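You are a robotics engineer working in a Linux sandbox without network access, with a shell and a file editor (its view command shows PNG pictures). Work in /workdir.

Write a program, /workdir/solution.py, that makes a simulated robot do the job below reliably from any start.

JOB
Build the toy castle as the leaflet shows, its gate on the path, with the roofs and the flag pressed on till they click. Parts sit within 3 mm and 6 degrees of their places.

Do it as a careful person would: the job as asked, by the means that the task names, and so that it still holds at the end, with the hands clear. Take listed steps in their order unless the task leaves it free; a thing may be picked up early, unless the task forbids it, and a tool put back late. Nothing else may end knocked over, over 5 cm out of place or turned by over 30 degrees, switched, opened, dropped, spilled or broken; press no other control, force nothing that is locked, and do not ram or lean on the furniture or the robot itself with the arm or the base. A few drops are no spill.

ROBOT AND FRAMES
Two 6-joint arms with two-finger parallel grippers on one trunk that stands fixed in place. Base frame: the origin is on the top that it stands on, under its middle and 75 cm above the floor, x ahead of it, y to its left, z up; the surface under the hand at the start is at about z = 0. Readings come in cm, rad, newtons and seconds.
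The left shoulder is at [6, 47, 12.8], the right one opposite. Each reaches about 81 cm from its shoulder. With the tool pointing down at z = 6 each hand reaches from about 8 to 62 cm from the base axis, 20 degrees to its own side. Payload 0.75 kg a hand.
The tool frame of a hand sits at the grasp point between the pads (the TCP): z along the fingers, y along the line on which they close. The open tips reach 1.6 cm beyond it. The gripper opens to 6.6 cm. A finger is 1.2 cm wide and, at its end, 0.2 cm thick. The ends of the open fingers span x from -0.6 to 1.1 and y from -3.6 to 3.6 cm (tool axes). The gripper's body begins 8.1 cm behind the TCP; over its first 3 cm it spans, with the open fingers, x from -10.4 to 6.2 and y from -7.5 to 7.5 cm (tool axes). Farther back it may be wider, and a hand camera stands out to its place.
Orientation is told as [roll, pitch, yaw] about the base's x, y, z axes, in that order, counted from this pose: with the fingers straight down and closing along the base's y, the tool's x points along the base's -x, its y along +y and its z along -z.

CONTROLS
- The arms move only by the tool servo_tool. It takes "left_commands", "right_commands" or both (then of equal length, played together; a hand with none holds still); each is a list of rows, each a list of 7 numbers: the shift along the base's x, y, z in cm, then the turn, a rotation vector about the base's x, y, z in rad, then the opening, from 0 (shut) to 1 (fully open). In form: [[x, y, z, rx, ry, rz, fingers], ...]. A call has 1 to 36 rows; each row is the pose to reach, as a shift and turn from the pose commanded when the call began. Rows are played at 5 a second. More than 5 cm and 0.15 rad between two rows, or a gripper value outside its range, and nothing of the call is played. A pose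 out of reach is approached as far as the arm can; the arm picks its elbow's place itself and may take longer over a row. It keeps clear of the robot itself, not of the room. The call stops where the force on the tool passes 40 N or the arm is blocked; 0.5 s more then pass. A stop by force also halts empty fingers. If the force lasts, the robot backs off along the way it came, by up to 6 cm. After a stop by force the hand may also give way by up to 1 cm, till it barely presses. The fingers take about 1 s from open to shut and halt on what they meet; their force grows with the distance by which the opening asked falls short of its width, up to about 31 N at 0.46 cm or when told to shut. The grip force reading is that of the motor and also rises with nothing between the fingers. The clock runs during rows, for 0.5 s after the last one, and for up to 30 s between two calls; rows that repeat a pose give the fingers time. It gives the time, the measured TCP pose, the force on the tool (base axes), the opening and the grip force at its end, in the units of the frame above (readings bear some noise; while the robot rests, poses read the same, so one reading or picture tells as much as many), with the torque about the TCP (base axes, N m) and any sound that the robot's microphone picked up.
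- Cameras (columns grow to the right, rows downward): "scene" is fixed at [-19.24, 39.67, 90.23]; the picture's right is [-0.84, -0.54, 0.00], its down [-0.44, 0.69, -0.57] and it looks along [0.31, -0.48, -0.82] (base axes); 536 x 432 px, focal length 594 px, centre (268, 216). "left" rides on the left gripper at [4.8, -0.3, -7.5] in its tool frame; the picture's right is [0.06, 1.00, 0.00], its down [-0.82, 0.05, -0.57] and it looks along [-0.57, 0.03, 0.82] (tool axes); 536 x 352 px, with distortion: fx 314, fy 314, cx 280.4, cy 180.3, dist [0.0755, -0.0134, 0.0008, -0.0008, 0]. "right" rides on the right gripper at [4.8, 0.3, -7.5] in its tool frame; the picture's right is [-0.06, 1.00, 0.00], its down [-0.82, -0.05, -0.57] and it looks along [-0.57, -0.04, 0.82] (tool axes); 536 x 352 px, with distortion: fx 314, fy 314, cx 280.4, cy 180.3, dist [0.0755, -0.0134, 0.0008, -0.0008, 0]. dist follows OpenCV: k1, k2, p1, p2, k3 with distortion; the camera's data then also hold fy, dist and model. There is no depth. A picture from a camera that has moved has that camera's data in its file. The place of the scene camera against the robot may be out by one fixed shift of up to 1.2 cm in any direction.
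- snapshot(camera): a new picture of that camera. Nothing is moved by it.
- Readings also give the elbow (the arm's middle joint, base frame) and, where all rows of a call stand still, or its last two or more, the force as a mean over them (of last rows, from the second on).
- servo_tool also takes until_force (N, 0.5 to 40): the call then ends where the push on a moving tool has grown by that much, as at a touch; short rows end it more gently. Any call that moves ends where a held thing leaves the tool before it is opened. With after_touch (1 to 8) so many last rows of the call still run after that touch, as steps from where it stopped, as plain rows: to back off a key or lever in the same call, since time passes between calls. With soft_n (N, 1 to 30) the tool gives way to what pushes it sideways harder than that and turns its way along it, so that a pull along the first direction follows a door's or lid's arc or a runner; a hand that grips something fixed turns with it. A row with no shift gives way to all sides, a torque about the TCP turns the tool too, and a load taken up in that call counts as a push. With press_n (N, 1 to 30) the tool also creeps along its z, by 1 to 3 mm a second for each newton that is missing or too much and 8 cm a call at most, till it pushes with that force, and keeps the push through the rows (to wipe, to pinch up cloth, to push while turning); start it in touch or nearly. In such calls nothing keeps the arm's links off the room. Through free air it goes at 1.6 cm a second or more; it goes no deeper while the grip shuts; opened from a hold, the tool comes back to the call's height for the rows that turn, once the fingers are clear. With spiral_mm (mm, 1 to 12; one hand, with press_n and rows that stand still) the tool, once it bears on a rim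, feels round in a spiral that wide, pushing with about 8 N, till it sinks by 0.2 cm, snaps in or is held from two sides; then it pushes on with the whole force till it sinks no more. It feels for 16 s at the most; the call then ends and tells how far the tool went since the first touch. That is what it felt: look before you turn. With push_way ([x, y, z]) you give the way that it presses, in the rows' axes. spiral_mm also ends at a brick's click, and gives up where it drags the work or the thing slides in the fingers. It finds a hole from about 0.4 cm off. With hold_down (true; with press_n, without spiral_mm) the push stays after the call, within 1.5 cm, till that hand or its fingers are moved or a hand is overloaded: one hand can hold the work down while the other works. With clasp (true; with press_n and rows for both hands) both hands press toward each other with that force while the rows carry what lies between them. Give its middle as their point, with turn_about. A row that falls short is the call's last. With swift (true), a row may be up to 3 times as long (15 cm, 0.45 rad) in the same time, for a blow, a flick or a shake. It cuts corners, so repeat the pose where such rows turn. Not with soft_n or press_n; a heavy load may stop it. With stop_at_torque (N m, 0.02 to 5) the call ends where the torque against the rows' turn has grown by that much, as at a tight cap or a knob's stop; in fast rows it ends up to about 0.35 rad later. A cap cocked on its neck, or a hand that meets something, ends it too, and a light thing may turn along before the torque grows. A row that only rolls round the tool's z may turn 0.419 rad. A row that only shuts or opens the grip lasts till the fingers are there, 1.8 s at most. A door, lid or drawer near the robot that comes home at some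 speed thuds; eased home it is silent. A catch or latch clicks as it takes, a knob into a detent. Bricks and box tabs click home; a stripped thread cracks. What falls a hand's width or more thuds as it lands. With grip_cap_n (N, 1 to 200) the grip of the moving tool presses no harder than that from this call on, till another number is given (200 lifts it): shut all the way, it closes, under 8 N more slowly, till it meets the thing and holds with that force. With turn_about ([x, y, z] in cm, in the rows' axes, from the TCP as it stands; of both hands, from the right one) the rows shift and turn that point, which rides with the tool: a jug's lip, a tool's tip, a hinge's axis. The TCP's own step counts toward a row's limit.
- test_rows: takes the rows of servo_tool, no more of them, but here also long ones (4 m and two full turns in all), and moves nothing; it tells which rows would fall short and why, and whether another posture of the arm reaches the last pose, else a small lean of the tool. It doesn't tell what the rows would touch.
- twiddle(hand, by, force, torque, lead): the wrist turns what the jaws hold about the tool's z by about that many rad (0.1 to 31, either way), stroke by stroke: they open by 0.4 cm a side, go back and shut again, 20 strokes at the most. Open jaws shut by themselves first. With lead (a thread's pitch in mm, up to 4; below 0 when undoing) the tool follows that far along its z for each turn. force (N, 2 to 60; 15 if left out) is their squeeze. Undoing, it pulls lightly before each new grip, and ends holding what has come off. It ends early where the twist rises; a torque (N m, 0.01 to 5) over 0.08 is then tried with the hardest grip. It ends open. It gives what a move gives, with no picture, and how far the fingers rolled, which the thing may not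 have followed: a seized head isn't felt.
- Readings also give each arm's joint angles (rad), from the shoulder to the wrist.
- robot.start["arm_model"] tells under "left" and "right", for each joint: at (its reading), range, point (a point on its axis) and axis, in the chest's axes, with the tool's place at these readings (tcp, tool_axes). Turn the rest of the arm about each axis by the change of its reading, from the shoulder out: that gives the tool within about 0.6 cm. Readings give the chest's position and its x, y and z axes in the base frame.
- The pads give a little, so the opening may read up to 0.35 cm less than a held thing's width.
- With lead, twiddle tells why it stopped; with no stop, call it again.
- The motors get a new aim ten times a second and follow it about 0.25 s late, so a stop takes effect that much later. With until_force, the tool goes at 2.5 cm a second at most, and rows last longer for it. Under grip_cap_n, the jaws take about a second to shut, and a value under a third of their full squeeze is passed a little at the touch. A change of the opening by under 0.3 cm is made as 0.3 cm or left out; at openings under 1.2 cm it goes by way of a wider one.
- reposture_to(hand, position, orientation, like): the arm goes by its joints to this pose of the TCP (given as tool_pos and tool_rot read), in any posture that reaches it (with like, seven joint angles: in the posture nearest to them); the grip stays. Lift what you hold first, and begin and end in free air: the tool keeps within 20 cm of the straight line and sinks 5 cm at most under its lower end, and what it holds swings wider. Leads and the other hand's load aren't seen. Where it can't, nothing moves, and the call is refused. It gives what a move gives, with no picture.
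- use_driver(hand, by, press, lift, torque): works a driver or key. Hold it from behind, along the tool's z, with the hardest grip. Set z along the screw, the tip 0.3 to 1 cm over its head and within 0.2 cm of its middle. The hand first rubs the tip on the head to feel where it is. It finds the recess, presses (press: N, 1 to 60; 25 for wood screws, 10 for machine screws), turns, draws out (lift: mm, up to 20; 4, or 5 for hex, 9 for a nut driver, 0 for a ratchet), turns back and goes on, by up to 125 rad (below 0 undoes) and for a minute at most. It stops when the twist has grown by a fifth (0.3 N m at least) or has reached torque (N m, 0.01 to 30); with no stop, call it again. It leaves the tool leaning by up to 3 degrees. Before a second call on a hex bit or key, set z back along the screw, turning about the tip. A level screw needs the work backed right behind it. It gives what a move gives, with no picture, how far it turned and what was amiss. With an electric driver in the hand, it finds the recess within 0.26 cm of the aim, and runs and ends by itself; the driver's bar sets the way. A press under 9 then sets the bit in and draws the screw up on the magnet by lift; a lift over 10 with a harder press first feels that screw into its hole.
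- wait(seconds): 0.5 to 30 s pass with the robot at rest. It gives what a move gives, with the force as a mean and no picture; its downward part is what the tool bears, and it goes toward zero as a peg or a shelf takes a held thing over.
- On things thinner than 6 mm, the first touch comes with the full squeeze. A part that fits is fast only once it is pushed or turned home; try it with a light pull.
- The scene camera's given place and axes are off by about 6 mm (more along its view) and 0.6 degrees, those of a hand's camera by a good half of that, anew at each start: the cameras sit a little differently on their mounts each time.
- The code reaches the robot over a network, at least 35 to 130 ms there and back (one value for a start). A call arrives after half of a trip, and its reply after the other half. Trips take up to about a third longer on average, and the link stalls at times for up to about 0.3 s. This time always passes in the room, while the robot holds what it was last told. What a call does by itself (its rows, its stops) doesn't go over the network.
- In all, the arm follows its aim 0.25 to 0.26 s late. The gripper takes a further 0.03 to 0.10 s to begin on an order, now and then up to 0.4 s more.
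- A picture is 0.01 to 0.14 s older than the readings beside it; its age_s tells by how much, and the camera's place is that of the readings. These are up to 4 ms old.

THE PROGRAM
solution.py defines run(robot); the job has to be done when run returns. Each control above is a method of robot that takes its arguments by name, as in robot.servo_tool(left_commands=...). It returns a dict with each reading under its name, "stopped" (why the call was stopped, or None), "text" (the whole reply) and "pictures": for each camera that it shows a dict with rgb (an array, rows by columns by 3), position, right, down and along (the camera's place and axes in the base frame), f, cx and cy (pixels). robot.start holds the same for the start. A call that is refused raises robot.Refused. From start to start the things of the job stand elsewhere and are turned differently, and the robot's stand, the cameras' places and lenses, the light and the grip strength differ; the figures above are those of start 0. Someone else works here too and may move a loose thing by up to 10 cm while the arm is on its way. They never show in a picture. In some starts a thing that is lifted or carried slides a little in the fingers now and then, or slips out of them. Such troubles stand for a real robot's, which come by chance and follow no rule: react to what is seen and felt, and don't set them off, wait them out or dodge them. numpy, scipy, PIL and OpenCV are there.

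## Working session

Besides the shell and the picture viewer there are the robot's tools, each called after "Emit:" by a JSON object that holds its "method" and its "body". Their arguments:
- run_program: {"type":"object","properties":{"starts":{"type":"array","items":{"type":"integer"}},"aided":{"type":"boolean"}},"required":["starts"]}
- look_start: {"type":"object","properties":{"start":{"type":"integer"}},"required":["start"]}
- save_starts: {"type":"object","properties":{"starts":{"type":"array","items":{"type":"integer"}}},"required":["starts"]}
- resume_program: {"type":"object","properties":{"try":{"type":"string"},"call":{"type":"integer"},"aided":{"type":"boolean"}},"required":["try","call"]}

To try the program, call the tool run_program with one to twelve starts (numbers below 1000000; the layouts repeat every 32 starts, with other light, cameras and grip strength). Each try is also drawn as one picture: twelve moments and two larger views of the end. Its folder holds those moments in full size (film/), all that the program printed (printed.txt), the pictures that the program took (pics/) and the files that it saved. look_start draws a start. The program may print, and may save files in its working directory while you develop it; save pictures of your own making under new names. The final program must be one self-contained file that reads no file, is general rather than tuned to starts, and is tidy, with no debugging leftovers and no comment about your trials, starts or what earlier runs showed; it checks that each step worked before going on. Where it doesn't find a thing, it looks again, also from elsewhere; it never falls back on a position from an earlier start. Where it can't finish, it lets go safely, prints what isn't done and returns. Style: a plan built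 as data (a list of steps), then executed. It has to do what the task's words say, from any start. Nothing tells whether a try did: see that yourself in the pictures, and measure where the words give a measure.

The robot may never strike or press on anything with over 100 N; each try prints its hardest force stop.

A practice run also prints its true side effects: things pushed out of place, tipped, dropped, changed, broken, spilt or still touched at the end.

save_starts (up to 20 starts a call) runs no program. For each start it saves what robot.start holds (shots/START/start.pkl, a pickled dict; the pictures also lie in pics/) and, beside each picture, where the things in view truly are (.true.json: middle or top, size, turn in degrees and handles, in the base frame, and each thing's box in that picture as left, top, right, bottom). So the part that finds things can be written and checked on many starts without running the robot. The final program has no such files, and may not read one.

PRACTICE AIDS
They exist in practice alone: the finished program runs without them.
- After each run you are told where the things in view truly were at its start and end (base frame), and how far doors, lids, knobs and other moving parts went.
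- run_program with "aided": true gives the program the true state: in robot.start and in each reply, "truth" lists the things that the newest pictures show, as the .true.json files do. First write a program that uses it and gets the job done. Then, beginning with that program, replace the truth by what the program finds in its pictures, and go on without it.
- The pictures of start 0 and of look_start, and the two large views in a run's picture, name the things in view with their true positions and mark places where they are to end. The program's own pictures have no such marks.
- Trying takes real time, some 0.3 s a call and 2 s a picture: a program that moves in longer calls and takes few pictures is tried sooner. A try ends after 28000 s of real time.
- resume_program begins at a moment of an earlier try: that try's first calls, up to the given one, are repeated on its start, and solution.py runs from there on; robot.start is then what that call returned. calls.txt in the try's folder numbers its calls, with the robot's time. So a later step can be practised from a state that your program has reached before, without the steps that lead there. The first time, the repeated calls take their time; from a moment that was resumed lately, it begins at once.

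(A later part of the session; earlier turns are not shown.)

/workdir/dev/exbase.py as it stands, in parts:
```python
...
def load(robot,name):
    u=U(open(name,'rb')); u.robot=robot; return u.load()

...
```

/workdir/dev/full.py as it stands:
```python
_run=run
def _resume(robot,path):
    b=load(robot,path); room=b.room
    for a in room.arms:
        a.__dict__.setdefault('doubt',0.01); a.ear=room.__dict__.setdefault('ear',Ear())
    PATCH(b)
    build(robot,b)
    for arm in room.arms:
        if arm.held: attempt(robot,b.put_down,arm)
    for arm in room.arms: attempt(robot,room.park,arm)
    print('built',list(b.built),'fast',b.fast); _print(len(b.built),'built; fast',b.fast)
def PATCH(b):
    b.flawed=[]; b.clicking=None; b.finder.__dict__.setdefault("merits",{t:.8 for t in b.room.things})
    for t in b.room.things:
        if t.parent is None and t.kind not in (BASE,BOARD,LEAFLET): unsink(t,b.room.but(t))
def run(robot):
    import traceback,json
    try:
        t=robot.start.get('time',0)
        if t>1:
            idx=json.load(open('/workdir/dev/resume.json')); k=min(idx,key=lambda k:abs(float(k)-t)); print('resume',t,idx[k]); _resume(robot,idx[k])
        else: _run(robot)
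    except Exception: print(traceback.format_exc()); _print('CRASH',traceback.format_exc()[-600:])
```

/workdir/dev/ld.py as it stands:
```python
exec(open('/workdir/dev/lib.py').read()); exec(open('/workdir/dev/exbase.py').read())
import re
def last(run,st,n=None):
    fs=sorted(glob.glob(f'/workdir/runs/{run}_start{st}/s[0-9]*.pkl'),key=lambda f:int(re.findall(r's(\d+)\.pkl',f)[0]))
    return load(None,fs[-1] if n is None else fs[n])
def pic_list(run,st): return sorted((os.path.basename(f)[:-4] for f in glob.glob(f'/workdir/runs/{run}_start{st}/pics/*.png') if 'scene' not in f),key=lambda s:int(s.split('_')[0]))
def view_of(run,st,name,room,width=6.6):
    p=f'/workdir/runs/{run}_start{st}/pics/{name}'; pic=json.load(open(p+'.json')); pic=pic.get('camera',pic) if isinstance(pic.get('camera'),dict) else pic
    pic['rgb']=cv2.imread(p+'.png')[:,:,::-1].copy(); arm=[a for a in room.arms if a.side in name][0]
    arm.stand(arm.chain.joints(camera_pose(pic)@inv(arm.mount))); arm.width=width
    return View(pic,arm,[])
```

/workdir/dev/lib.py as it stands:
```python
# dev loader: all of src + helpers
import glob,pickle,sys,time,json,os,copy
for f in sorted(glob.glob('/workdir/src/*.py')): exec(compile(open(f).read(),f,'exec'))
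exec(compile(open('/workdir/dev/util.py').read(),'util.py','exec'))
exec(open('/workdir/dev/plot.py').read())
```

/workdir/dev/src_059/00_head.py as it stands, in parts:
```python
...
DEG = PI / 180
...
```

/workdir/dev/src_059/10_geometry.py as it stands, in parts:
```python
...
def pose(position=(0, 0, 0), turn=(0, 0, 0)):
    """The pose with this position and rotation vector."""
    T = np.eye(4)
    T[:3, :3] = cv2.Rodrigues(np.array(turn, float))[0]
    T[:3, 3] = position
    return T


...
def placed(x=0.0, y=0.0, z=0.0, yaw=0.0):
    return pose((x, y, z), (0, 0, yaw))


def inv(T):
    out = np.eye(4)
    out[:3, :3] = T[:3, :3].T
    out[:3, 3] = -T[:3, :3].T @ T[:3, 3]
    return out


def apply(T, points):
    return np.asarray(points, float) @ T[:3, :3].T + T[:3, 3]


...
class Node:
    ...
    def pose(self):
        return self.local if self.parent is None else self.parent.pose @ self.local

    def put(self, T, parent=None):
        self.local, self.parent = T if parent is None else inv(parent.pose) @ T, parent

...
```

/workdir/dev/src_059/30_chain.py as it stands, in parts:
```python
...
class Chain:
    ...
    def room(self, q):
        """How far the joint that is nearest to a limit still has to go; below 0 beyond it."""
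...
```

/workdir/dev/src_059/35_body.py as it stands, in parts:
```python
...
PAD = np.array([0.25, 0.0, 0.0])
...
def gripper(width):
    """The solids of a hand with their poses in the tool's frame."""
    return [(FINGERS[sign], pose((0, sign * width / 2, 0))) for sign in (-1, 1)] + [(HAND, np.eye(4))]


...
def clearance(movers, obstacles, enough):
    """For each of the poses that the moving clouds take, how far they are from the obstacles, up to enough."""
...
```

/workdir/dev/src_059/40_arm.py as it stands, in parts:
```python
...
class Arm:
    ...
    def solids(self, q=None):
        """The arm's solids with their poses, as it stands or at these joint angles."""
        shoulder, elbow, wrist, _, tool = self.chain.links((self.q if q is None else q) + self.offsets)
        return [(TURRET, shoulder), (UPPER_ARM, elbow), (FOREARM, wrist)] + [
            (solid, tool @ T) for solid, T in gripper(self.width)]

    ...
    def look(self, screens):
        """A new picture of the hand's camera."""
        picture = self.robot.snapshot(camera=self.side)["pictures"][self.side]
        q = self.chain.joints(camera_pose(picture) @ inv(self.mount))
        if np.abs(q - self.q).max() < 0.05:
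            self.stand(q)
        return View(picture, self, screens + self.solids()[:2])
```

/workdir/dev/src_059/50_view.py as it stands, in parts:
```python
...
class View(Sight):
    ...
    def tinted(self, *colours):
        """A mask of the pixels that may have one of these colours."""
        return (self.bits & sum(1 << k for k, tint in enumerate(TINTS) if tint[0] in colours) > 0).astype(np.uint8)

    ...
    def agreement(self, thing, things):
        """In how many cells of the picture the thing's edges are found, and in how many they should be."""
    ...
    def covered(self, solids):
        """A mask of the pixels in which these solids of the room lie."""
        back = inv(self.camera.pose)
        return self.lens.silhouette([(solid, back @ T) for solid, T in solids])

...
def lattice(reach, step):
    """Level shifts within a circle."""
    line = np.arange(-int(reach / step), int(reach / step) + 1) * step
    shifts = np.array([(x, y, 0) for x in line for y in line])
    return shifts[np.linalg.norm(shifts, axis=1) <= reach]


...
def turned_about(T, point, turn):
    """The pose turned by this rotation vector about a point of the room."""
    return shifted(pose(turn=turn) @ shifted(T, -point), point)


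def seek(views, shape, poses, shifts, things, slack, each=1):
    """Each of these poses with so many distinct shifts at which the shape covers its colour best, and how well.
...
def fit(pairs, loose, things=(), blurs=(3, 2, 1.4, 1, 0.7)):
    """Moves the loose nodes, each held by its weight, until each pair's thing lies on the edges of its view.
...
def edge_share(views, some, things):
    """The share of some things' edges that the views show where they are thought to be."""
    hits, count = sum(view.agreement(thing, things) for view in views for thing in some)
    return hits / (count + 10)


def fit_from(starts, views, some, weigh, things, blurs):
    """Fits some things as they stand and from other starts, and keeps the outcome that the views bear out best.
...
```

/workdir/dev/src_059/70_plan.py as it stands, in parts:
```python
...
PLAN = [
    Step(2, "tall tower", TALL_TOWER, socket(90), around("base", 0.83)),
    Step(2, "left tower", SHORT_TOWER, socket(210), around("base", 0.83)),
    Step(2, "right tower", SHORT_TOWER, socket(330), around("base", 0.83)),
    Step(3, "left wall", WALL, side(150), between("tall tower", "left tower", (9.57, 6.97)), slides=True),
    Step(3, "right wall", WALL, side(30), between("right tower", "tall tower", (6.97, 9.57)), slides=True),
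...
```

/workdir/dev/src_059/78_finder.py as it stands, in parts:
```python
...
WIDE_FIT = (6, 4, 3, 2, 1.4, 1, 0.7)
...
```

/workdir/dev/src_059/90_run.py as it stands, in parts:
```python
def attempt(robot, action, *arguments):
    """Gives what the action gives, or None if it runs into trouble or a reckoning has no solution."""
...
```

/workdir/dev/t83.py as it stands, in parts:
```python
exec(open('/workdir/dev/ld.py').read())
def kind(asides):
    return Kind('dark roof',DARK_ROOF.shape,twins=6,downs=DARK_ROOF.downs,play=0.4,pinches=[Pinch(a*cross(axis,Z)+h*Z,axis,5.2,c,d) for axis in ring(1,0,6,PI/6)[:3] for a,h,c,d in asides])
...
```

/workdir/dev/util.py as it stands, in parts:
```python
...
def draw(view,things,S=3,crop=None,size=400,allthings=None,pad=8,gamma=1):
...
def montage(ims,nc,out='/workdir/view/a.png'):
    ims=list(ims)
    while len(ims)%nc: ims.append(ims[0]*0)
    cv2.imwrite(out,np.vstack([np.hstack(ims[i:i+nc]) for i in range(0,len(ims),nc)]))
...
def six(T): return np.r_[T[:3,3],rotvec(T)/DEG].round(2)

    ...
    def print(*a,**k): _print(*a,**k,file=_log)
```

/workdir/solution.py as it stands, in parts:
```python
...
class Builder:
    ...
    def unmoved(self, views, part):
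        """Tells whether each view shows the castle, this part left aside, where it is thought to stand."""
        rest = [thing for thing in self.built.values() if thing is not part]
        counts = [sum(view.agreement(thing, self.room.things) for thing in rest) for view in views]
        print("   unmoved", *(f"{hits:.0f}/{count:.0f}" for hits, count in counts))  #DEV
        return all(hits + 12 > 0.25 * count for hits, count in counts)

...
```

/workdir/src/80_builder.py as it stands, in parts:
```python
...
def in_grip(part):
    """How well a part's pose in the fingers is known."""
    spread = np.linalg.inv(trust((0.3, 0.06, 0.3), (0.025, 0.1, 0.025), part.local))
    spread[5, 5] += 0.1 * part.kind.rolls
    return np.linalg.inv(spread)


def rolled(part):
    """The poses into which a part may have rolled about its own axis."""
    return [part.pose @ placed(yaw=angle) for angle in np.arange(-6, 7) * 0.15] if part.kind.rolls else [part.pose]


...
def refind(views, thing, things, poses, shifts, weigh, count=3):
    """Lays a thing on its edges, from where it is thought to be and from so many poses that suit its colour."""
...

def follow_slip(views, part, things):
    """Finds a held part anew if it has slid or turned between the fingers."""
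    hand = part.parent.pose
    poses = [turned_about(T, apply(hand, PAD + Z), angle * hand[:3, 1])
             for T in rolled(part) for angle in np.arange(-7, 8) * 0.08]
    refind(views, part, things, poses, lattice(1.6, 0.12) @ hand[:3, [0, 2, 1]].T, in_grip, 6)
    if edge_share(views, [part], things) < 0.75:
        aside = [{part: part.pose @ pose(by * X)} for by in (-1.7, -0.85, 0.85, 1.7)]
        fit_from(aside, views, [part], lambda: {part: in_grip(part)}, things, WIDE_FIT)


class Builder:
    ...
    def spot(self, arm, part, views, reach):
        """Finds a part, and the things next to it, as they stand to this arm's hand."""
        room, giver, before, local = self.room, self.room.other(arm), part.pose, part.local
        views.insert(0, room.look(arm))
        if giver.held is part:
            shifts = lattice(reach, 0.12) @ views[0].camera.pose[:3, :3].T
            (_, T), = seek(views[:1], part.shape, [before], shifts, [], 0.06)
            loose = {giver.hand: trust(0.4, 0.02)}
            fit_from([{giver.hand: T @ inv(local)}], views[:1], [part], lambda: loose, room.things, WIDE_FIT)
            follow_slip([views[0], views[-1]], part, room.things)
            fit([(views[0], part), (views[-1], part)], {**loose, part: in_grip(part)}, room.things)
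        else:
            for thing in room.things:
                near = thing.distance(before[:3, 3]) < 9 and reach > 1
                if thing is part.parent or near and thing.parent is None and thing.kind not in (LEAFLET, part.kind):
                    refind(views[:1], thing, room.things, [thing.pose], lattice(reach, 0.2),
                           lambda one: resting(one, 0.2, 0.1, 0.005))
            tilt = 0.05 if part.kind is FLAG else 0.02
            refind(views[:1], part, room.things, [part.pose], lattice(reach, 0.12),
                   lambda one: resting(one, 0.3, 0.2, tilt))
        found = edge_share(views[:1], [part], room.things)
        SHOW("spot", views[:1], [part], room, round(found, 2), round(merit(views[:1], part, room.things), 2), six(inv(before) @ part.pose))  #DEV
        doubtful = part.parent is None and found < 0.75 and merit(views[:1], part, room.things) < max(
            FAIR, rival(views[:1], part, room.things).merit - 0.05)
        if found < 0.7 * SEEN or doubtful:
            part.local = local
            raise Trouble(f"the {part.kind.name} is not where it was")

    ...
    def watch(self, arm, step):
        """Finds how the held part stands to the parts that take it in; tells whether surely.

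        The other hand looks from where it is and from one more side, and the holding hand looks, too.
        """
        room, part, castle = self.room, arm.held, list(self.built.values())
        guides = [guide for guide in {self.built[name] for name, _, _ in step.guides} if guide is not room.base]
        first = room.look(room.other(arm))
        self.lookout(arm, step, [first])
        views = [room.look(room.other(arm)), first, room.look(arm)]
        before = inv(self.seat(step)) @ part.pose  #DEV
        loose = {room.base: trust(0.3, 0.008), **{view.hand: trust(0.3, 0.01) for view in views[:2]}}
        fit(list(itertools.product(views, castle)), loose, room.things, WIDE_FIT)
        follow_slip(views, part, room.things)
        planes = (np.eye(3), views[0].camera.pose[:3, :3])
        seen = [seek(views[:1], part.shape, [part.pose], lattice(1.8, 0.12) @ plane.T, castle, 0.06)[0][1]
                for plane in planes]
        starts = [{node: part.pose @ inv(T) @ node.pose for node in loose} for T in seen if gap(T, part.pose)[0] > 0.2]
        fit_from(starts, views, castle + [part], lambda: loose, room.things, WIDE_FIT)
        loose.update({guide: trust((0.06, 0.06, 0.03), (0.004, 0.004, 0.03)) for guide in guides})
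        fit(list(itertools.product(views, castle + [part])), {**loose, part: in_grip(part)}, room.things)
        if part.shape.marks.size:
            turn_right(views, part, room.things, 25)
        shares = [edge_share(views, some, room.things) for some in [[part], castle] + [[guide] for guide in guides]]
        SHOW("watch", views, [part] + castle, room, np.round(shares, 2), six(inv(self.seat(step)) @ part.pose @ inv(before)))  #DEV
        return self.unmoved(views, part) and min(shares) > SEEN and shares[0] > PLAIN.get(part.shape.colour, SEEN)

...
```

```bash
cd /workdir && cat > /tmp/t.py <<'EOF'
exec(open('/workdir/dev/ld.py').read())
views,part,things=load(None,'/workdir/runs/061_start322/roll0.pkl')
P0=part.pose; L0=part.local
import builtins
for a in np.arange(-6,7)*.15:
    part.put(P0@placed(yaw=a),part.parent)
    sc=seek(views,part.shape,[part.pose],lattice(.5,.12)@part.parent.pose[:3,[0,2,1]].T,[t for t in things if t is not part],.06)[0][0]
    fit([(v,part) for v in views],{part:in_grip(part)},things,WIDE_FIT[1:])
    ag=[v.agreement(part,things) for v in views]
    ex=[(v.tinted('yellow')&v.valid&v.covered([(part.shape.solid,part.pose)])).sum() for v in views]
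    print(round(a/DEG),'->',six(inv(P0)@part.pose),round(sc,2),np.round(ag).tolist(),round(sum(ag)@(1,-.6),1),ex)
part.local=L0
follow_slip(views,part,things); print(six(inv(P0)@part.pose))
EOF
python3 /tmp/t.py
```

```text
-52 -> [ -0.04  -0.13  -0.    -1.07  -0.23 -46.82] 0.61 [[30.0, 42.0], [29.0, 43.0], [35.0, 61.0]] 6.3 [np.uint64(259), np.uint64(304), np.uint64(859)]
-43 -> [ -0.04  -0.12   0.    -1.11  -0.12 -46.75] 0.61 [[31.0, 44.0], [29.0, 42.0], [36.0, 59.0]] 8.5 [np.uint64(259), np.uint64(304), np.uint64(859)]
-34 -> [ -0.05  -0.12  -0.02  -1.06  -0.1  -27.62] 0.6 [[30.0, 38.0], [32.0, 41.0], [37.0, 69.0]] 10.5 [np.uint64(259), np.uint64(317), np.uint64(859)]
-26 -> [ -0.03  -0.13   0.    -1.14  -0.81 -17.22] 0.57 [[35.0, 43.0], [32.0, 40.0], [32.0, 65.0]] 10.4 [np.uint64(268), np.uint64(351), np.uint64(859)]
-17 -> [ -0.04  -0.13   0.01  -1.21   0.79 -12.08] 0.57 [[35.0, 45.0], [39.0, 48.0], [38.0, 72.0]] 12.6 [np.uint64(292), np.uint64(353), np.uint64(859)]
-9 -> [-0.05 -0.12 -0.01 -0.85  0.21 -6.06] 0.58 [[42.0, 47.0], [37.0, 45.0], [44.0, 71.0]] 25.0 [np.uint64(314), np.uint64(355), np.uint64(859)]
0 -> [-0.04 -0.12 -0.01 -1.17  0.12 -0.98] 0.6 [[41.0, 51.0], [32.0, 47.0], [43.0, 85.0]] 5.9 [np.uint64(315), np.uint64(357), np.uint64(859)]
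9 -> [-0.05 -0.12 -0.02 -0.92  0.14  3.32] 0.57 [[39.0, 53.0], [30.0, 47.0], [33.0, 72.0]] -1.7 [np.uint64(315), np.uint64(353), np.uint64(859)]
17 -> [-0.04 -0.12 -0.   -0.95  0.61  4.99] 0.57 [[37.0, 53.0], [31.0, 47.0], [36.0, 75.0]] -0.8 [np.uint64(315), np.uint64(355), np.uint64(859)]
26 -> [-0.04 -0.13  0.   -1.03  0.43 22.67] 0.58 [[33.0, 50.0], [28.0, 41.0], [35.0, 66.0]] 2.2 [np.uint64(315), np.uint64(331), np.uint64(859)]
34 -> [-0.05 -0.13 -0.01 -0.8   0.91 36.72] 0.59 [[30.0, 39.0], [28.0, 40.0], [36.0, 66.0]] 6.1 [np.uint64(315), np.uint64(317), np.uint64(859)]
43 -> [-0.05 -0.12 -0.01 -0.79  0.86 44.74] 0.59 [[29.0, 37.0], [28.0, 37.0], [36.0, 64.0]] 10.3 [np.uint64(315), np.uint64(313), np.uint64(859)]
52 -> [-0.04 -0.13  0.   -0.71  1.08 55.51] 0.62 [[28.0, 32.0], [28.0, 32.0], [37.0, 58.0]] 20.1 [np.uint64(314), np.uint64(304), np.uint64(859)]
[-0.04 -0.13  0.   -0.78  0.75 56.28]
```

```bash
cd /workdir && python3 - <<'EOF'
p='src/80_builder.py'; s=open(p).read()
def rep(a,b):
    global s
    assert s.count(a)==1,(s.count(a),a)
    s=s.replace(a,b)
rep('''def rolled(part):
    """The poses into which a part may have rolled about its own axis."""
    return [part.pose @ placed(yaw=angle) for angle in np.arange(-6, 7) * 0.15] if part.kind.rolls else [part.pose]
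''','''def rolled(part, obstacles=()):
    """The poses into which a part may have rolled about its own axis without running into these solids."""
    poses = np.array([part.pose @ placed(yaw=0.15 * k) for k in range(-6, 7) if part.kind.rolls or k == 0])
    free = clearance([(part.shape.cloud, poses)], obstacles, 0.1)
    return poses[free >= min(free.max(), 0)]
''')
rep('''def follow_slip(views, part, things):
    """Finds a held part anew if it has slid or turned between the fingers."""
    hand = part.parent.pose
    poses = [turned_about(T, apply(hand, PAD + Z), angle * hand[:3, 1])
             for T in rolled(part) for angle in np.arange(-7, 8) * 0.08]
    refind(views, part, things, poses, lattice(1.6, 0.12) @ hand[:3, [0, 2, 1]].T, in_grip, 6)
    if edge_share(views, [part], things) < 0.75:
        aside = [{part: part.pose @ pose(by * X)} for by in (-1.7, -0.85, 0.85, 1.7)]
        fit_from(aside, views, [part], lambda: {part: in_grip(part)}, things, WIDE_FIT)
''','''def follow_slip(views, part, width, things):
    """Finds a part anew if it has slid, turned or rolled between fingers that are so far apart."""
    hand = part.parent.pose
    fingers = [(solid, hand @ T) for solid, T in gripper(width + 0.6)[:2]]
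    poses = [turned_about(T, apply(hand, PAD + Z), angle * hand[:3, 1])
             for T in rolled(part, fingers) for angle in np.arange(-7, 8) * 0.08]
    refind(views, part, things, poses, lattice(1.6, 0.12) @ hand[:3, [0, 2, 1]].T, in_grip, 6)
    starts = list(rolled(part, fingers)) * part.kind.rolls
    if edge_share(views, [part], things) < 0.75:
        starts += [part.pose @ pose(by * X) for by in (-1.7, -0.85, 0.85, 1.7)]
    if starts:
        fit_from([{part: T} for T in starts], views, [part], lambda: {part: in_grip(part)}, things, WIDE_FIT)
''')
rep("follow_slip([views[0], views[-1]], part, room.things)","follow_slip([views[0], views[-1]], part, giver.width, room.things)")
rep("        follow_slip(views, part, room.things)","        follow_slip(views, part, arm.width, room.things)")
open(p,'w').write(s)
EOF
cat > /tmp/t.py <<'EOF'
exec(open('/workdir/dev/ld.py').read())
for k,w in enumerate((.36,.36,.36,1.19,1.19,.36,.36)):
    views,part,things=load(None,f'/workdir/runs/061_start322/roll{k}.pkl')
    P0=part.pose; t=time.time()
    fingers=[(solid,part.parent.pose@T) for solid,T in gripper(w+.6)[:2]]
    rs=[round(six(inv(P0)@T)[5]) for T in rolled(part,fingers)]
    follow_slip(views,part,w,things); print(k,rs,six(inv(P0)@part.pose),round(edge_share(views,[part],things),2),round(time.time()-t,2))
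EOF
python3 /tmp/t.py
```

```text
0 [-17, -9, 0, 9, 17, 26] [-0.04 -0.13 -0.   -1.05  0.15 -0.81] 0.6 1.52
1 [-52, -43, -34, -26] [ 0.01  0.02 -0.04 -0.09 -0.74 -4.13] 0.68 0.74
2 [-52, -43, -34, -26] [-0.    0.    0.    0.07  0.07  0.18] 0.67 0.78
3 [-52, -43, -34, -26, -17, -9, 0, 9, 17, 26, 34, 43, 52] [  0.05  -0.02   0.08  -0.26   0.26 -59.1 ] 0.77 1.65
4 [-52, -43, -34, -26, -17, -9, 0, 9, 17, 26, 34, 43, 52] [-0.01 -0.    0.    0.    0.15  0.06] 0.84 1.79
5 [-17, -9, 0, 9, 17, 26] [-0.28 -0.11 -0.06 -0.47 -0.88 -0.35] 0.65 1.46
6 [-9, 0, 9, 17] [ 0.01 -0.01  0.    0.08 -0.27  0.13] 0.65 1.13
```

```bash
cd /workdir && cat > /tmp/t.py <<'EOF'
exec(open('/workdir/dev/ld.py').read())
for k,w in enumerate((.36,.36,.36,1.19,1.19,.36,.36)):
  if k in (0,5,6):
    views,part,things=load(None,f'/workdir/runs/061_start322/roll{k}.pkl')
    P0=part.pose
    follow_slip(views,part,w,things); P1=part.pose
    fingers=[(solid,part.parent.pose@T) for solid,T in gripper(w+.6)[:2]]
    rs=rolled(part,fingers)
    for blurs in (WIDE_FIT,WIDE_FIT[1:],WIDE_FIT[2:],WIDE_FIT[4:]):
        out=[]
        for T in rs:
            part.put(T,part.parent); fit([(v,part) for v in views],{part:in_grip(part)},things,blurs)
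            out.append(f"{six(inv(P0)@part.pose)[5]:.1f}:{sum(v.agreement(part,things) for v in views)@(1,-.6):.0f}")
        print(k,blurs[0],out)
    if k==0:
        ims=[]
        for a in (-6,-1):
            part.put(P1@placed(yaw=(a+.8)*DEG),part.parent)
            ims+=[draw(v,[part],6,[part],400,things,15,.6) for v in views]
        montage(ims,3,'/tmp/g.png')
EOF
python3 /tmp/t.py
```

```text
0 6 ['-12.4:10', '-11.1:10', '-0.6:5', '-0.4:5', '3.7:-1', '23.1:2', '33.0:7']
0 4 ['-15.9:3', '-11.1:11', '-0.6:5', '3.9:-3', '4.8:-1', '22.1:3', '34.4:6']
0 3 ['-16.6:3', '-11.1:9', '-0.6:5', '3.9:-3', '10.9:-3', '23.0:2', '33.7:6']
0 1.4 ['-18.0:7', '-7.9:11', '-0.6:6', '5.5:-1', '17.3:0', '23.9:4', '33.1:6']
5 6 ['-4.7:10', '0.1:17', '5.3:17', '5.3:16']
5 4 ['-9.1:7', '0.1:17', '5.3:17', '6.0:11']
5 3 ['-9.4:8', '0.1:18', '5.3:17', '9.2:10']
5 1.4 ['-9.0:5', '0.1:16', '5.2:17', '15.4:14']
6 6 ['-4.7:9', '0.2:16', '4.2:6', '4.3:4']
6 4 ['-8.8:10', '0.2:15', '4.2:6', '4.4:3']
6 3 ['-8.7:9', '0.2:16', '4.3:5', '8.0:4']
6 1.4 ['-8.6:9', '0.2:12', '5.3:0', '10.5:3']
```

View /tmp/g.png

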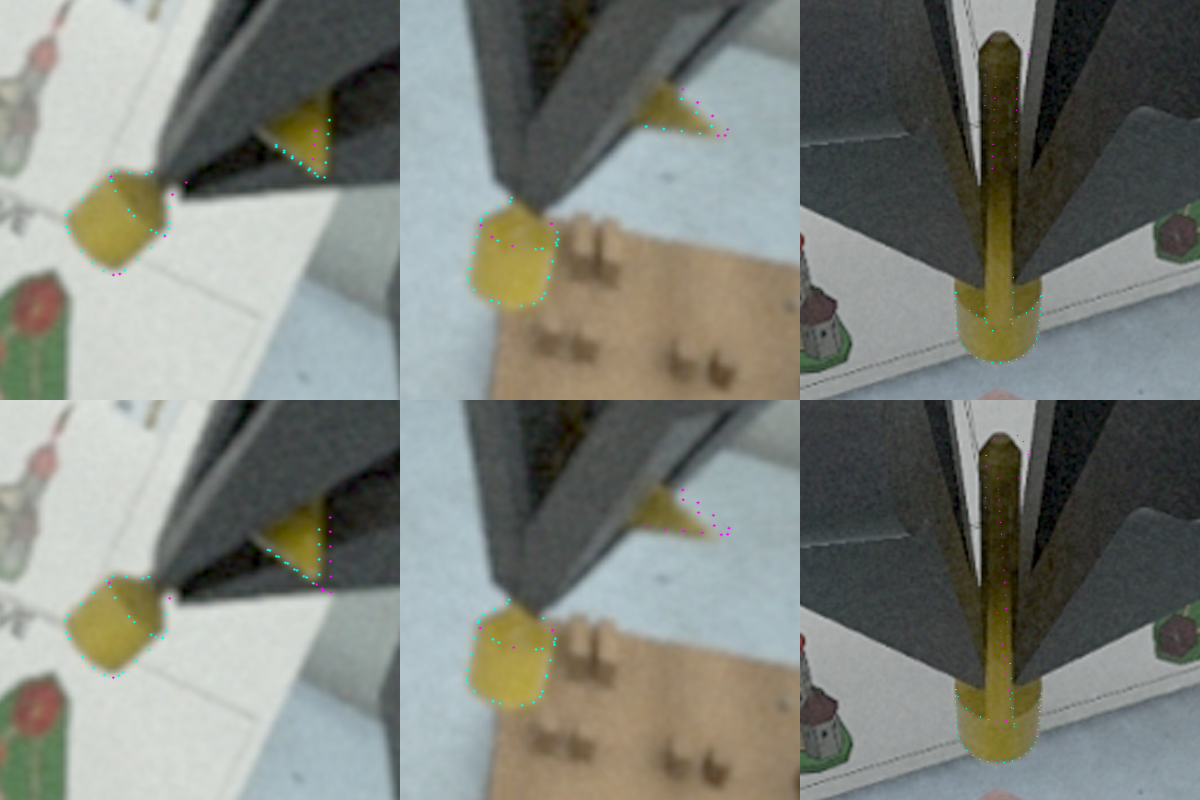

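```bash
cd /workdir && python3 - <<'EOF'
p='src/80_builder.py'; s=open(p).read()
a='''    starts = list(rolled(part, fingers)) * part.kind.rolls
    if edge_share(views, [part], things) < 0.75:
        starts += [part.pose @ pose(by * X) for by in (-1.7, -0.85, 0.85, 1.7)]
    if starts:
        fit_from([{part: T} for T in starts], views, [part], lambda: {part: in_grip(part)}, things, WIDE_FIT)
'''
b='''    if edge_share(views, [part], things) < 0.75:
        aside = [{part: part.pose @ pose(by * X)} for by in (-1.7, -0.85, 0.85, 1.7)]
        fit_from(aside, views, [part], lambda: {part: in_grip(part)}, things, WIDE_FIT)
'''
assert a in s; open(p,'w').write(s.replace(a,b))
EOF
cat > /tmp/t.py <<'EOF'
exec(open('/workdir/dev/ld.py').read())
for k,w in enumerate((.36,.36,.36,1.19,1.19,.36,.36)):
    views,part,things=load(None,f'/workdir/runs/061_start322/roll{k}.pkl')
    P0=part.pose; t=time.time()
    follow_slip(views,part,w,things); print(k,six(inv(P0)@part.pose),round(edge_share(views,[part],things),2),round(time.time()-t,2))
EOF
python3 /tmp/t.py
cat > dev/ex62.py <<'EOF'
_build=build
def build(robot,b):
    if len(b.built)==2 and FIRST:
        room=b.room
        attempt(robot,b.inspect,PLAN[0],[room.look(a) for a in room.arms[::-1]])
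        attempt(robot,b.recover,False)
    _build(robot,b)
FIRST=True
EOF
dev/mk.sh dev/ex62.py dev/full.py; python3 dev/rs.py 059/309/1 059/309/4
```

```text
0 [-0.04 -0.13 -0.   -1.05  0.15 -0.81] 0.6 1.21
1 [ 0.01  0.02 -0.04 -0.09 -0.74 -4.13] 0.68 0.6
2 [-0.    0.    0.    0.07  0.07  0.18] 0.67 0.63
3 [  0.04  -0.02   0.04  -0.03  -0.15 -58.94] 0.79 1.25
4 [-0.01 -0.    0.    0.01  0.14  0.06] 0.84 1.19
5 [-0.28 -0.11 -0.06 -0.47 -0.88 -0.35] 0.65 1.2
6 [ 0.01 -0.01  0.    0.08 -0.27  0.13] 0.65 0.94
059_start309 ['132', '225.5', 's', 'servo_tool'] 225.5
059_start309 ['247', '373.1', 's', 'servo_tool'] 373.1
```

Emit:
{"method": "resume_program", "body": {"try": "059_start309", "call": 132}}

```text
start 309: the program ran to its end; ended at 1294 s after 879 calls; force stops 0; side effects: none; picture: runs/063_start309/film.png
truly, at the start (base frame, cm): castle base middle [23.5, -2.1, 0.7], turned 130.0 degrees; short tower middle [16.2, 22.8, 3.9], turned -5.0 degrees; short tower middle [45.1, 35.1, 3.9], turned -60.0 degrees; castle wall middle [22.8, -25.6, 3.6], turned -102.0 degrees; castle wall middle [27.7, -26.6, 3.6], turned -102.0 degrees; gate wall middle [53.0, -26.8, 2.9], turned 154.0 degrees; portcullis middle [29.3, -37.6, 4.6], turned -102.0 degrees; tower roof middle [37.2, 21.3, 2.5], turned -164.0 degrees; tower roof middle [6.6, 27.8, 2.5], turned 89.0 degrees; tower roof middle [31.5, 31.2, 2.5], turned 73.0 degrees; toy flag middle [41.3, -16.3, 0.4], turned 117.0 degrees; leaflet middle [59.3, 3.9, 13.3], turned -97.0 degrees; slotted board middle [26.9, -30.4, 1.2], turned -102.0 degrees
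truly, at the end (base frame, cm): castle base middle [25.9, 6.6, 0.7], turned 127.0 degrees; short tower middle [34.3, 4.8, 4.4], turned 157.0 degrees; short tower middle [26.4, 15.1, 4.4], turned -82.0 degrees; tall tower middle [21.5, 3.2, 5.7], turned 37.0 degrees; castle wall middle [23.9, 9.1, 4.0], turned 68.0 degrees; castle wall middle [27.8, 4.0, 4.0], turned 7.0 degrees; gate wall middle [30.4, 10.0, 4.2], turned -53.0 degrees; portcullis middle [30.4, 10.1, 5.0], turned -52.0 degrees; tower roof middle [34.3, 4.8, 10.2], turned -23.0 degrees; tower roof middle [26.4, 15.1, 10.2], turned 158.0 degrees; tower roof middle [21.5, 3.2, 12.8], turned -23.0 degrees; toy flag middle [22.4, 3.9, 17.2], turned 37.0 degrees; slotted board middle [26.8, -30.4, 1.2], turned -102.0 degrees
12 built; fast ['left roof', 'right roof', 'red roof', 'flag']
```

Emit:
{"method": "resume_program", "body": {"try": "059_start309", "call": 247}}

```text
start 309: the program ran to its end; ended at 1484 s after 818 calls; force stops 0; side effects: none; picture: runs/064_start309/film.png
truly, at the start (base frame, cm): castle base middle [23.5, -2.1, 0.7], turned 130.0 degrees; short tower middle [16.2, 22.8, 3.9], turned -5.0 degrees; short tower middle [45.1, 35.1, 3.9], turned -60.0 degrees; castle wall middle [22.8, -25.6, 3.6], turned -102.0 degrees; castle wall middle [27.7, -26.6, 3.6], turned -102.0 degrees; gate wall middle [53.0, -26.8, 2.9], turned 154.0 degrees; portcullis middle [29.3, -37.6, 4.6], turned -102.0 degrees; tower roof middle [37.2, 21.3, 2.5], turned -164.0 degrees; tower roof middle [6.6, 27.8, 2.5], turned 89.0 degrees; tower roof middle [31.5, 31.2, 2.5], turned 73.0 degrees; toy flag middle [41.3, -16.3, 0.4], turned 117.0 degrees; leaflet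 middle [59.3, 3.9, 13.3], turned -97.0 degrees; slotted board middle [26.9, -30.4, 1.2], turned -102.0 degrees
truly, at the end (base frame, cm): castle base middle [25.9, 6.7, 0.7], turned 128.0 degrees; short tower middle [34.4, 5.0, 4.4], turned 160.0 degrees; short tower middle [26.4, 15.2, 4.4], turned -82.0 degrees; tall tower middle [21.5, 3.1, 5.7], turned 38.0 degrees; castle wall middle [27.9, 4.1, 4.0], turned 8.0 degrees; castle wall middle [23.9, 9.1, 4.0], turned 68.0 degrees; gate wall middle [30.3, 10.1, 4.2], turned 128.0 degrees; portcullis middle [30.3, 10.0, 5.0], turned -52.0 degrees; tower roof middle [34.4, 5.0, 10.2], turned -20.0 degrees; tower roof middle [26.4, 15.2, 10.2], turned 158.0 degrees; tower roof middle [21.5, 3.1, 12.8], turned -22.0 degrees; toy flag middle [22.4, 3.9, 17.2], turned 38.0 degrees; slotted board middle [27.0, -30.5, 1.2], turned -105.0 degrees
12 built; fast ['left roof', 'right roof', 'red roof', 'flag']
```

```bash
cd /workdir && for r in 063 064; do echo == $r; grep -v '^  *-\?[0-9.]* *-\?[0-9.]* z\|spot\|gripped\|^  put [0-9]' runs/${r}_start309/log.txt | cut -c1-120 | head -$([ $r = 063 ] && echo 24 || echo 75); done
```

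```text
== 063
resume 225.5 /workdir/runs/059_start309/s1.pkl
   [0] t226 seated tall tower 0.93 0.19 [ 0.13 -0.15  0.01 -0.07 -0.09 -0.59]
   unmoved 14/189 12/224
   [2] t248 seated tall tower 0.95 0.1 [ 0.08 -0.07  0.04  0.06 -0.2  -0.32]
   unmoved 9/154 8/274 23/235
   unmoved 9/154 8/274 23/235
Setback: the tall tower does not sit right
  stand base 0.1 [ 1.05 -1.42  0.07 -0.36  0.15  5.25]
  stand base 0.88 [ 5.24 -7.81  0.06 -0.36  0.14 -2.09]
  stand board 0.92 [ 0.04 -0.04  0.02 -0.06  0.02 -0.09]
  note [18. -3.] 0.89 lead 23 tall tower [18.75 -6.21 -0.04 -0.02 -0.1  40.1 ] views 4
SAVED 0 t 261.4 cpu 6 things 14
===== tall tower pick left 0.6 [   0.45   -0.      9.51   -0.   -165.     -0.  ]
   [7] t294 watch [0.86 0.95] [-0.09 -0.32  0.28 -1.44  1.15  0.09]
   unmoved 313/319 237/245 154/166
   sunk 0.07 False
   [10] t312 seated tall tower 0.88 0.08 [-0.04 -0.15  0.05 -0.86  0.41  0.73]
   unmoved 283/289 193/222
SAVED 1 t 312.4 cpu 9 things 14
===== left tower pick left 0.1 [  0.25  -0.     7.     0.   180.     0.  ]
   [14] t358 watch [0.88 0.91] [-0.06 -0.25  0.08  0.26 -0.13  0.56]
   unmoved 384/417 385/429 295/316
   sunk 0.13 False
   [17] t381 seated left tower 0.93 0.06 [ 0.06 -0.    0.01  0.27 -0.07  0.41]
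== 064
resume 373.1 /workdir/runs/059_start309/s4.pkl
SAVED 0 t 373.1 cpu 1 things 14
===== left wall pick right 5.2 [ -4.54   0.     4.09 166.3    0.    68.88]
  handover 3.8 [   0.45    0.      4.41   -0.   -165.     -0.  ] [22.19 -7.85 12.19  8.86 33.54 87.15]
   [4] t455 watch [0.87 0.8  0.96 0.05] [ 0.17  0.44  0.17  1.16 -0.18  0.06]
   unmoved 562/709 657/845 288/312
Setback: the left wall and its place are not seen as expected
  stand base 0.73 [ 0.11 -0.01  0.01  0.06 -0.1  -0.3 ]
SAVED 1 t 465.8 cpu 17 things 14
   [7] t473 watch [0.93 0.7  0.91 0.07] [-0.05  0.1  -0.08  0.23  0.12 -0.17]
   unmoved 455/686 563/850 280/318
Setback: the left wall and its place are not seen as expected
  stand base 0.65 [ 0.02  0.04 -0.01  0.01 -0.09 -0.17]
  stand board 0.91 [ 0.02 -0.15 -0.04 -0.09  0.01 -0.48]
SAVED 2 t 483.3 cpu 20 things 14
   [10] t494 watch [0.84 0.69 0.87 0.07] [-0.1  -0.27  0.03 -0.87  0.34 -0.02]
   unmoved 382/517 467/782 278/318
Setback: the left wall and its place are not seen as expected
  put down [45.5  12.5   0.   -0.   -0.   90.29]
  stand base 0.92 [ 0.18 -0.05  0.07 -0.05 -0.02 -0.28]
   [13] t552 seated tall tower 0.07 0.36 [ 0.11 -0.23 -0.22  0.18  0.43 -0.99]
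   [16] t569 seated tall tower 0.09 0.29 [ 0.29 -0.12 -0.09  0.12 -0.5  -0.97]
Setback: the tall tower does not sit right
SAVED 3 t 569.4 cpu 27 things 13
   [19] t588 seated tall tower 0.08 0.16 [ 0.02 -0.02  0.1   1.15 -0.4  -0.57]
   [22] t607 seated tall tower 0.07 0.19 [ 0.    0.    0.14  1.54 -0.43  1.27]
Setback: there was no loose part for the tall tower
  stand base 0.93 [-0.35  0.02 -0.02 -0.03 -0.02  0.13]
  stand board 0.87 [ 0.37  0.27  0.02 -0.02 -0.05  0.46]
  note [46. 12.] 0.31 lead 9 short tower [45.17 14.58 -0.03  0.64 -0.58 20.62] views 3
  note [26. -6.] 0.91 lead 11 tall tower [ 17.77  -9.15   2.1  -50.87  73.94   5.61] views 6
SAVED 4 t 634.6 cpu 42 things 14
===== tall tower pick right 6.9 [  -0.69   -0.4     8.55 -110.4   -29.58 -110.4 ]
  handover 4.0 [  0.12  -0.22   9.6   90.   155.88   0.  ] [ 32.35 -16.17  12.77 -54.53  27.19  44.  ]
   [29] t710 watch [0.9  0.92] [ 0.04 -0.21  0.2   0.17 -0.14 -0.24]
   unmoved 483/502 427/455 237/281
   sunk 0.04 False
   [32] t733 seated tall tower 0.9 0.04 [ 0.05  0.02  0.02  0.01 -0.14 -0.52]
   unmoved 481/512 477/536
SAVED 5 t 732.8 cpu 49 things 14
===== left wall pick left 0.0 [ -0.25   0.     4.5  180.     0.     0.  ]
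   [36] t771 watch [0.91 0.91 0.91 0.88] [ 0.14  0.17  0.19  0.72 -0.15  0.53]
   unmoved 487/522 678/740 230/265
   [39] t791 watch [0.91 0.91 0.94 0.91] [ 0.08 -0.02  0.06 -0.06 -0.21 -0.42]
   unmoved 611/633 454/486 225/282
   [42] t813 watch [0.88 0.9  0.94 0.85] [ 0.18  0.16  0.06  0.4  -0.76  0.  ]
   unmoved 530/549 540/588 205/265
   sunk 0.13 False
   [45] t830 seated left wall 0.83 0.23 [-0.17 -0.09  0.07  0.2  -0.46 -0.23]
   unmoved 541/565 357/436
SAVED 6 t 829.9 cpu 59 things 14
===== right wall pick right 4.9 [ -4.54   0.     4.09 166.3    0.    68.88]
  handover 3.5 [   0.45    0.      4.41   -0.   -165.     -0.  ] [ 24.58  18.47  15.15   3.41  -3.18 105.72]
   [51] t904 watch [0.77 0.9  0.93 0.93] [-0.2  -0.48  0.04 -1.31  0.19 -0.73]
   unmoved 791/878 873/968 412/449
   [54] t927 watch [0.84 0.88 0.88 0.91] [0.09 0.31 0.02 1.37 0.04 0.18]
   unmoved 735/834 752/835 354/425
   [57] t950 watch [0.79 0.85 0.85 0.91] [ 0.    0.42 -0.09  2.25 -0.65  0.22]
   unmoved 668/771 734/797 303/417
   sunk -0.06 False
   [60] t966 seated right wall 0.87 0.15 [ 0.11  0.07  0.04 -0.32  0.09  0.32]
   unmoved 661/749 302/374
SAVED 7 t 965.7 cpu 71 things 14
===== gate pick right 7.0 [   5.     -0.19    3.98  -12.3  -127.48   -5.94]
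  handover 3.3 [ -1.95   0.     5.6  180.     0.     0.  ] [ 34.77  -8.37  15.6  -22.1  -21.78 -83.22]
   [66] t1047 watch [0.87 0.86 0.92 0.93] [ 0.18 -0.1   0.31 -0.07 -0.24  0.21]
   unmoved 536/626 704/773 248/322
   [69] t1067 watch [0.91 0.84 0.89 0.86] [ 0.   -0.01  0.08 -0.03  0.26  0.4 ]
   unmoved 724/825 483/552 180/267
   sunk 0.1 False
   [72] t1087 seated gate 0.89 0.15 [-0.09  0.03  0.07 -1.18 -0.22 -0.84]
   unmoved 684/779 321/435
SAVED 8 t 1086.7 cpu 80 things 14
===== portcullis pick right 6.4 [   0.94    0.      7.02    0.   -128.      0.  ]
   [76] t1127 watch [0.81 0.88 0.91] [-0.37 -0.07  0.15 -0.14  1.43 -0.75]
```

```bash
cd /workdir
python3 dev/release.py && cp solution.py dev/release_065.py && cp -r src dev/src_065 && wc -l solution.py && grep -n "DEV\|pickle\|open(" solution.py | head; awk 'length>120' solution.py | wc -l; python3 -m pyflakes solution.py 2>/dev/null | head
```

```text
never used run
never used run
2834 lines; over 120: 0 over 130: 0
2834 solution.py
0
```

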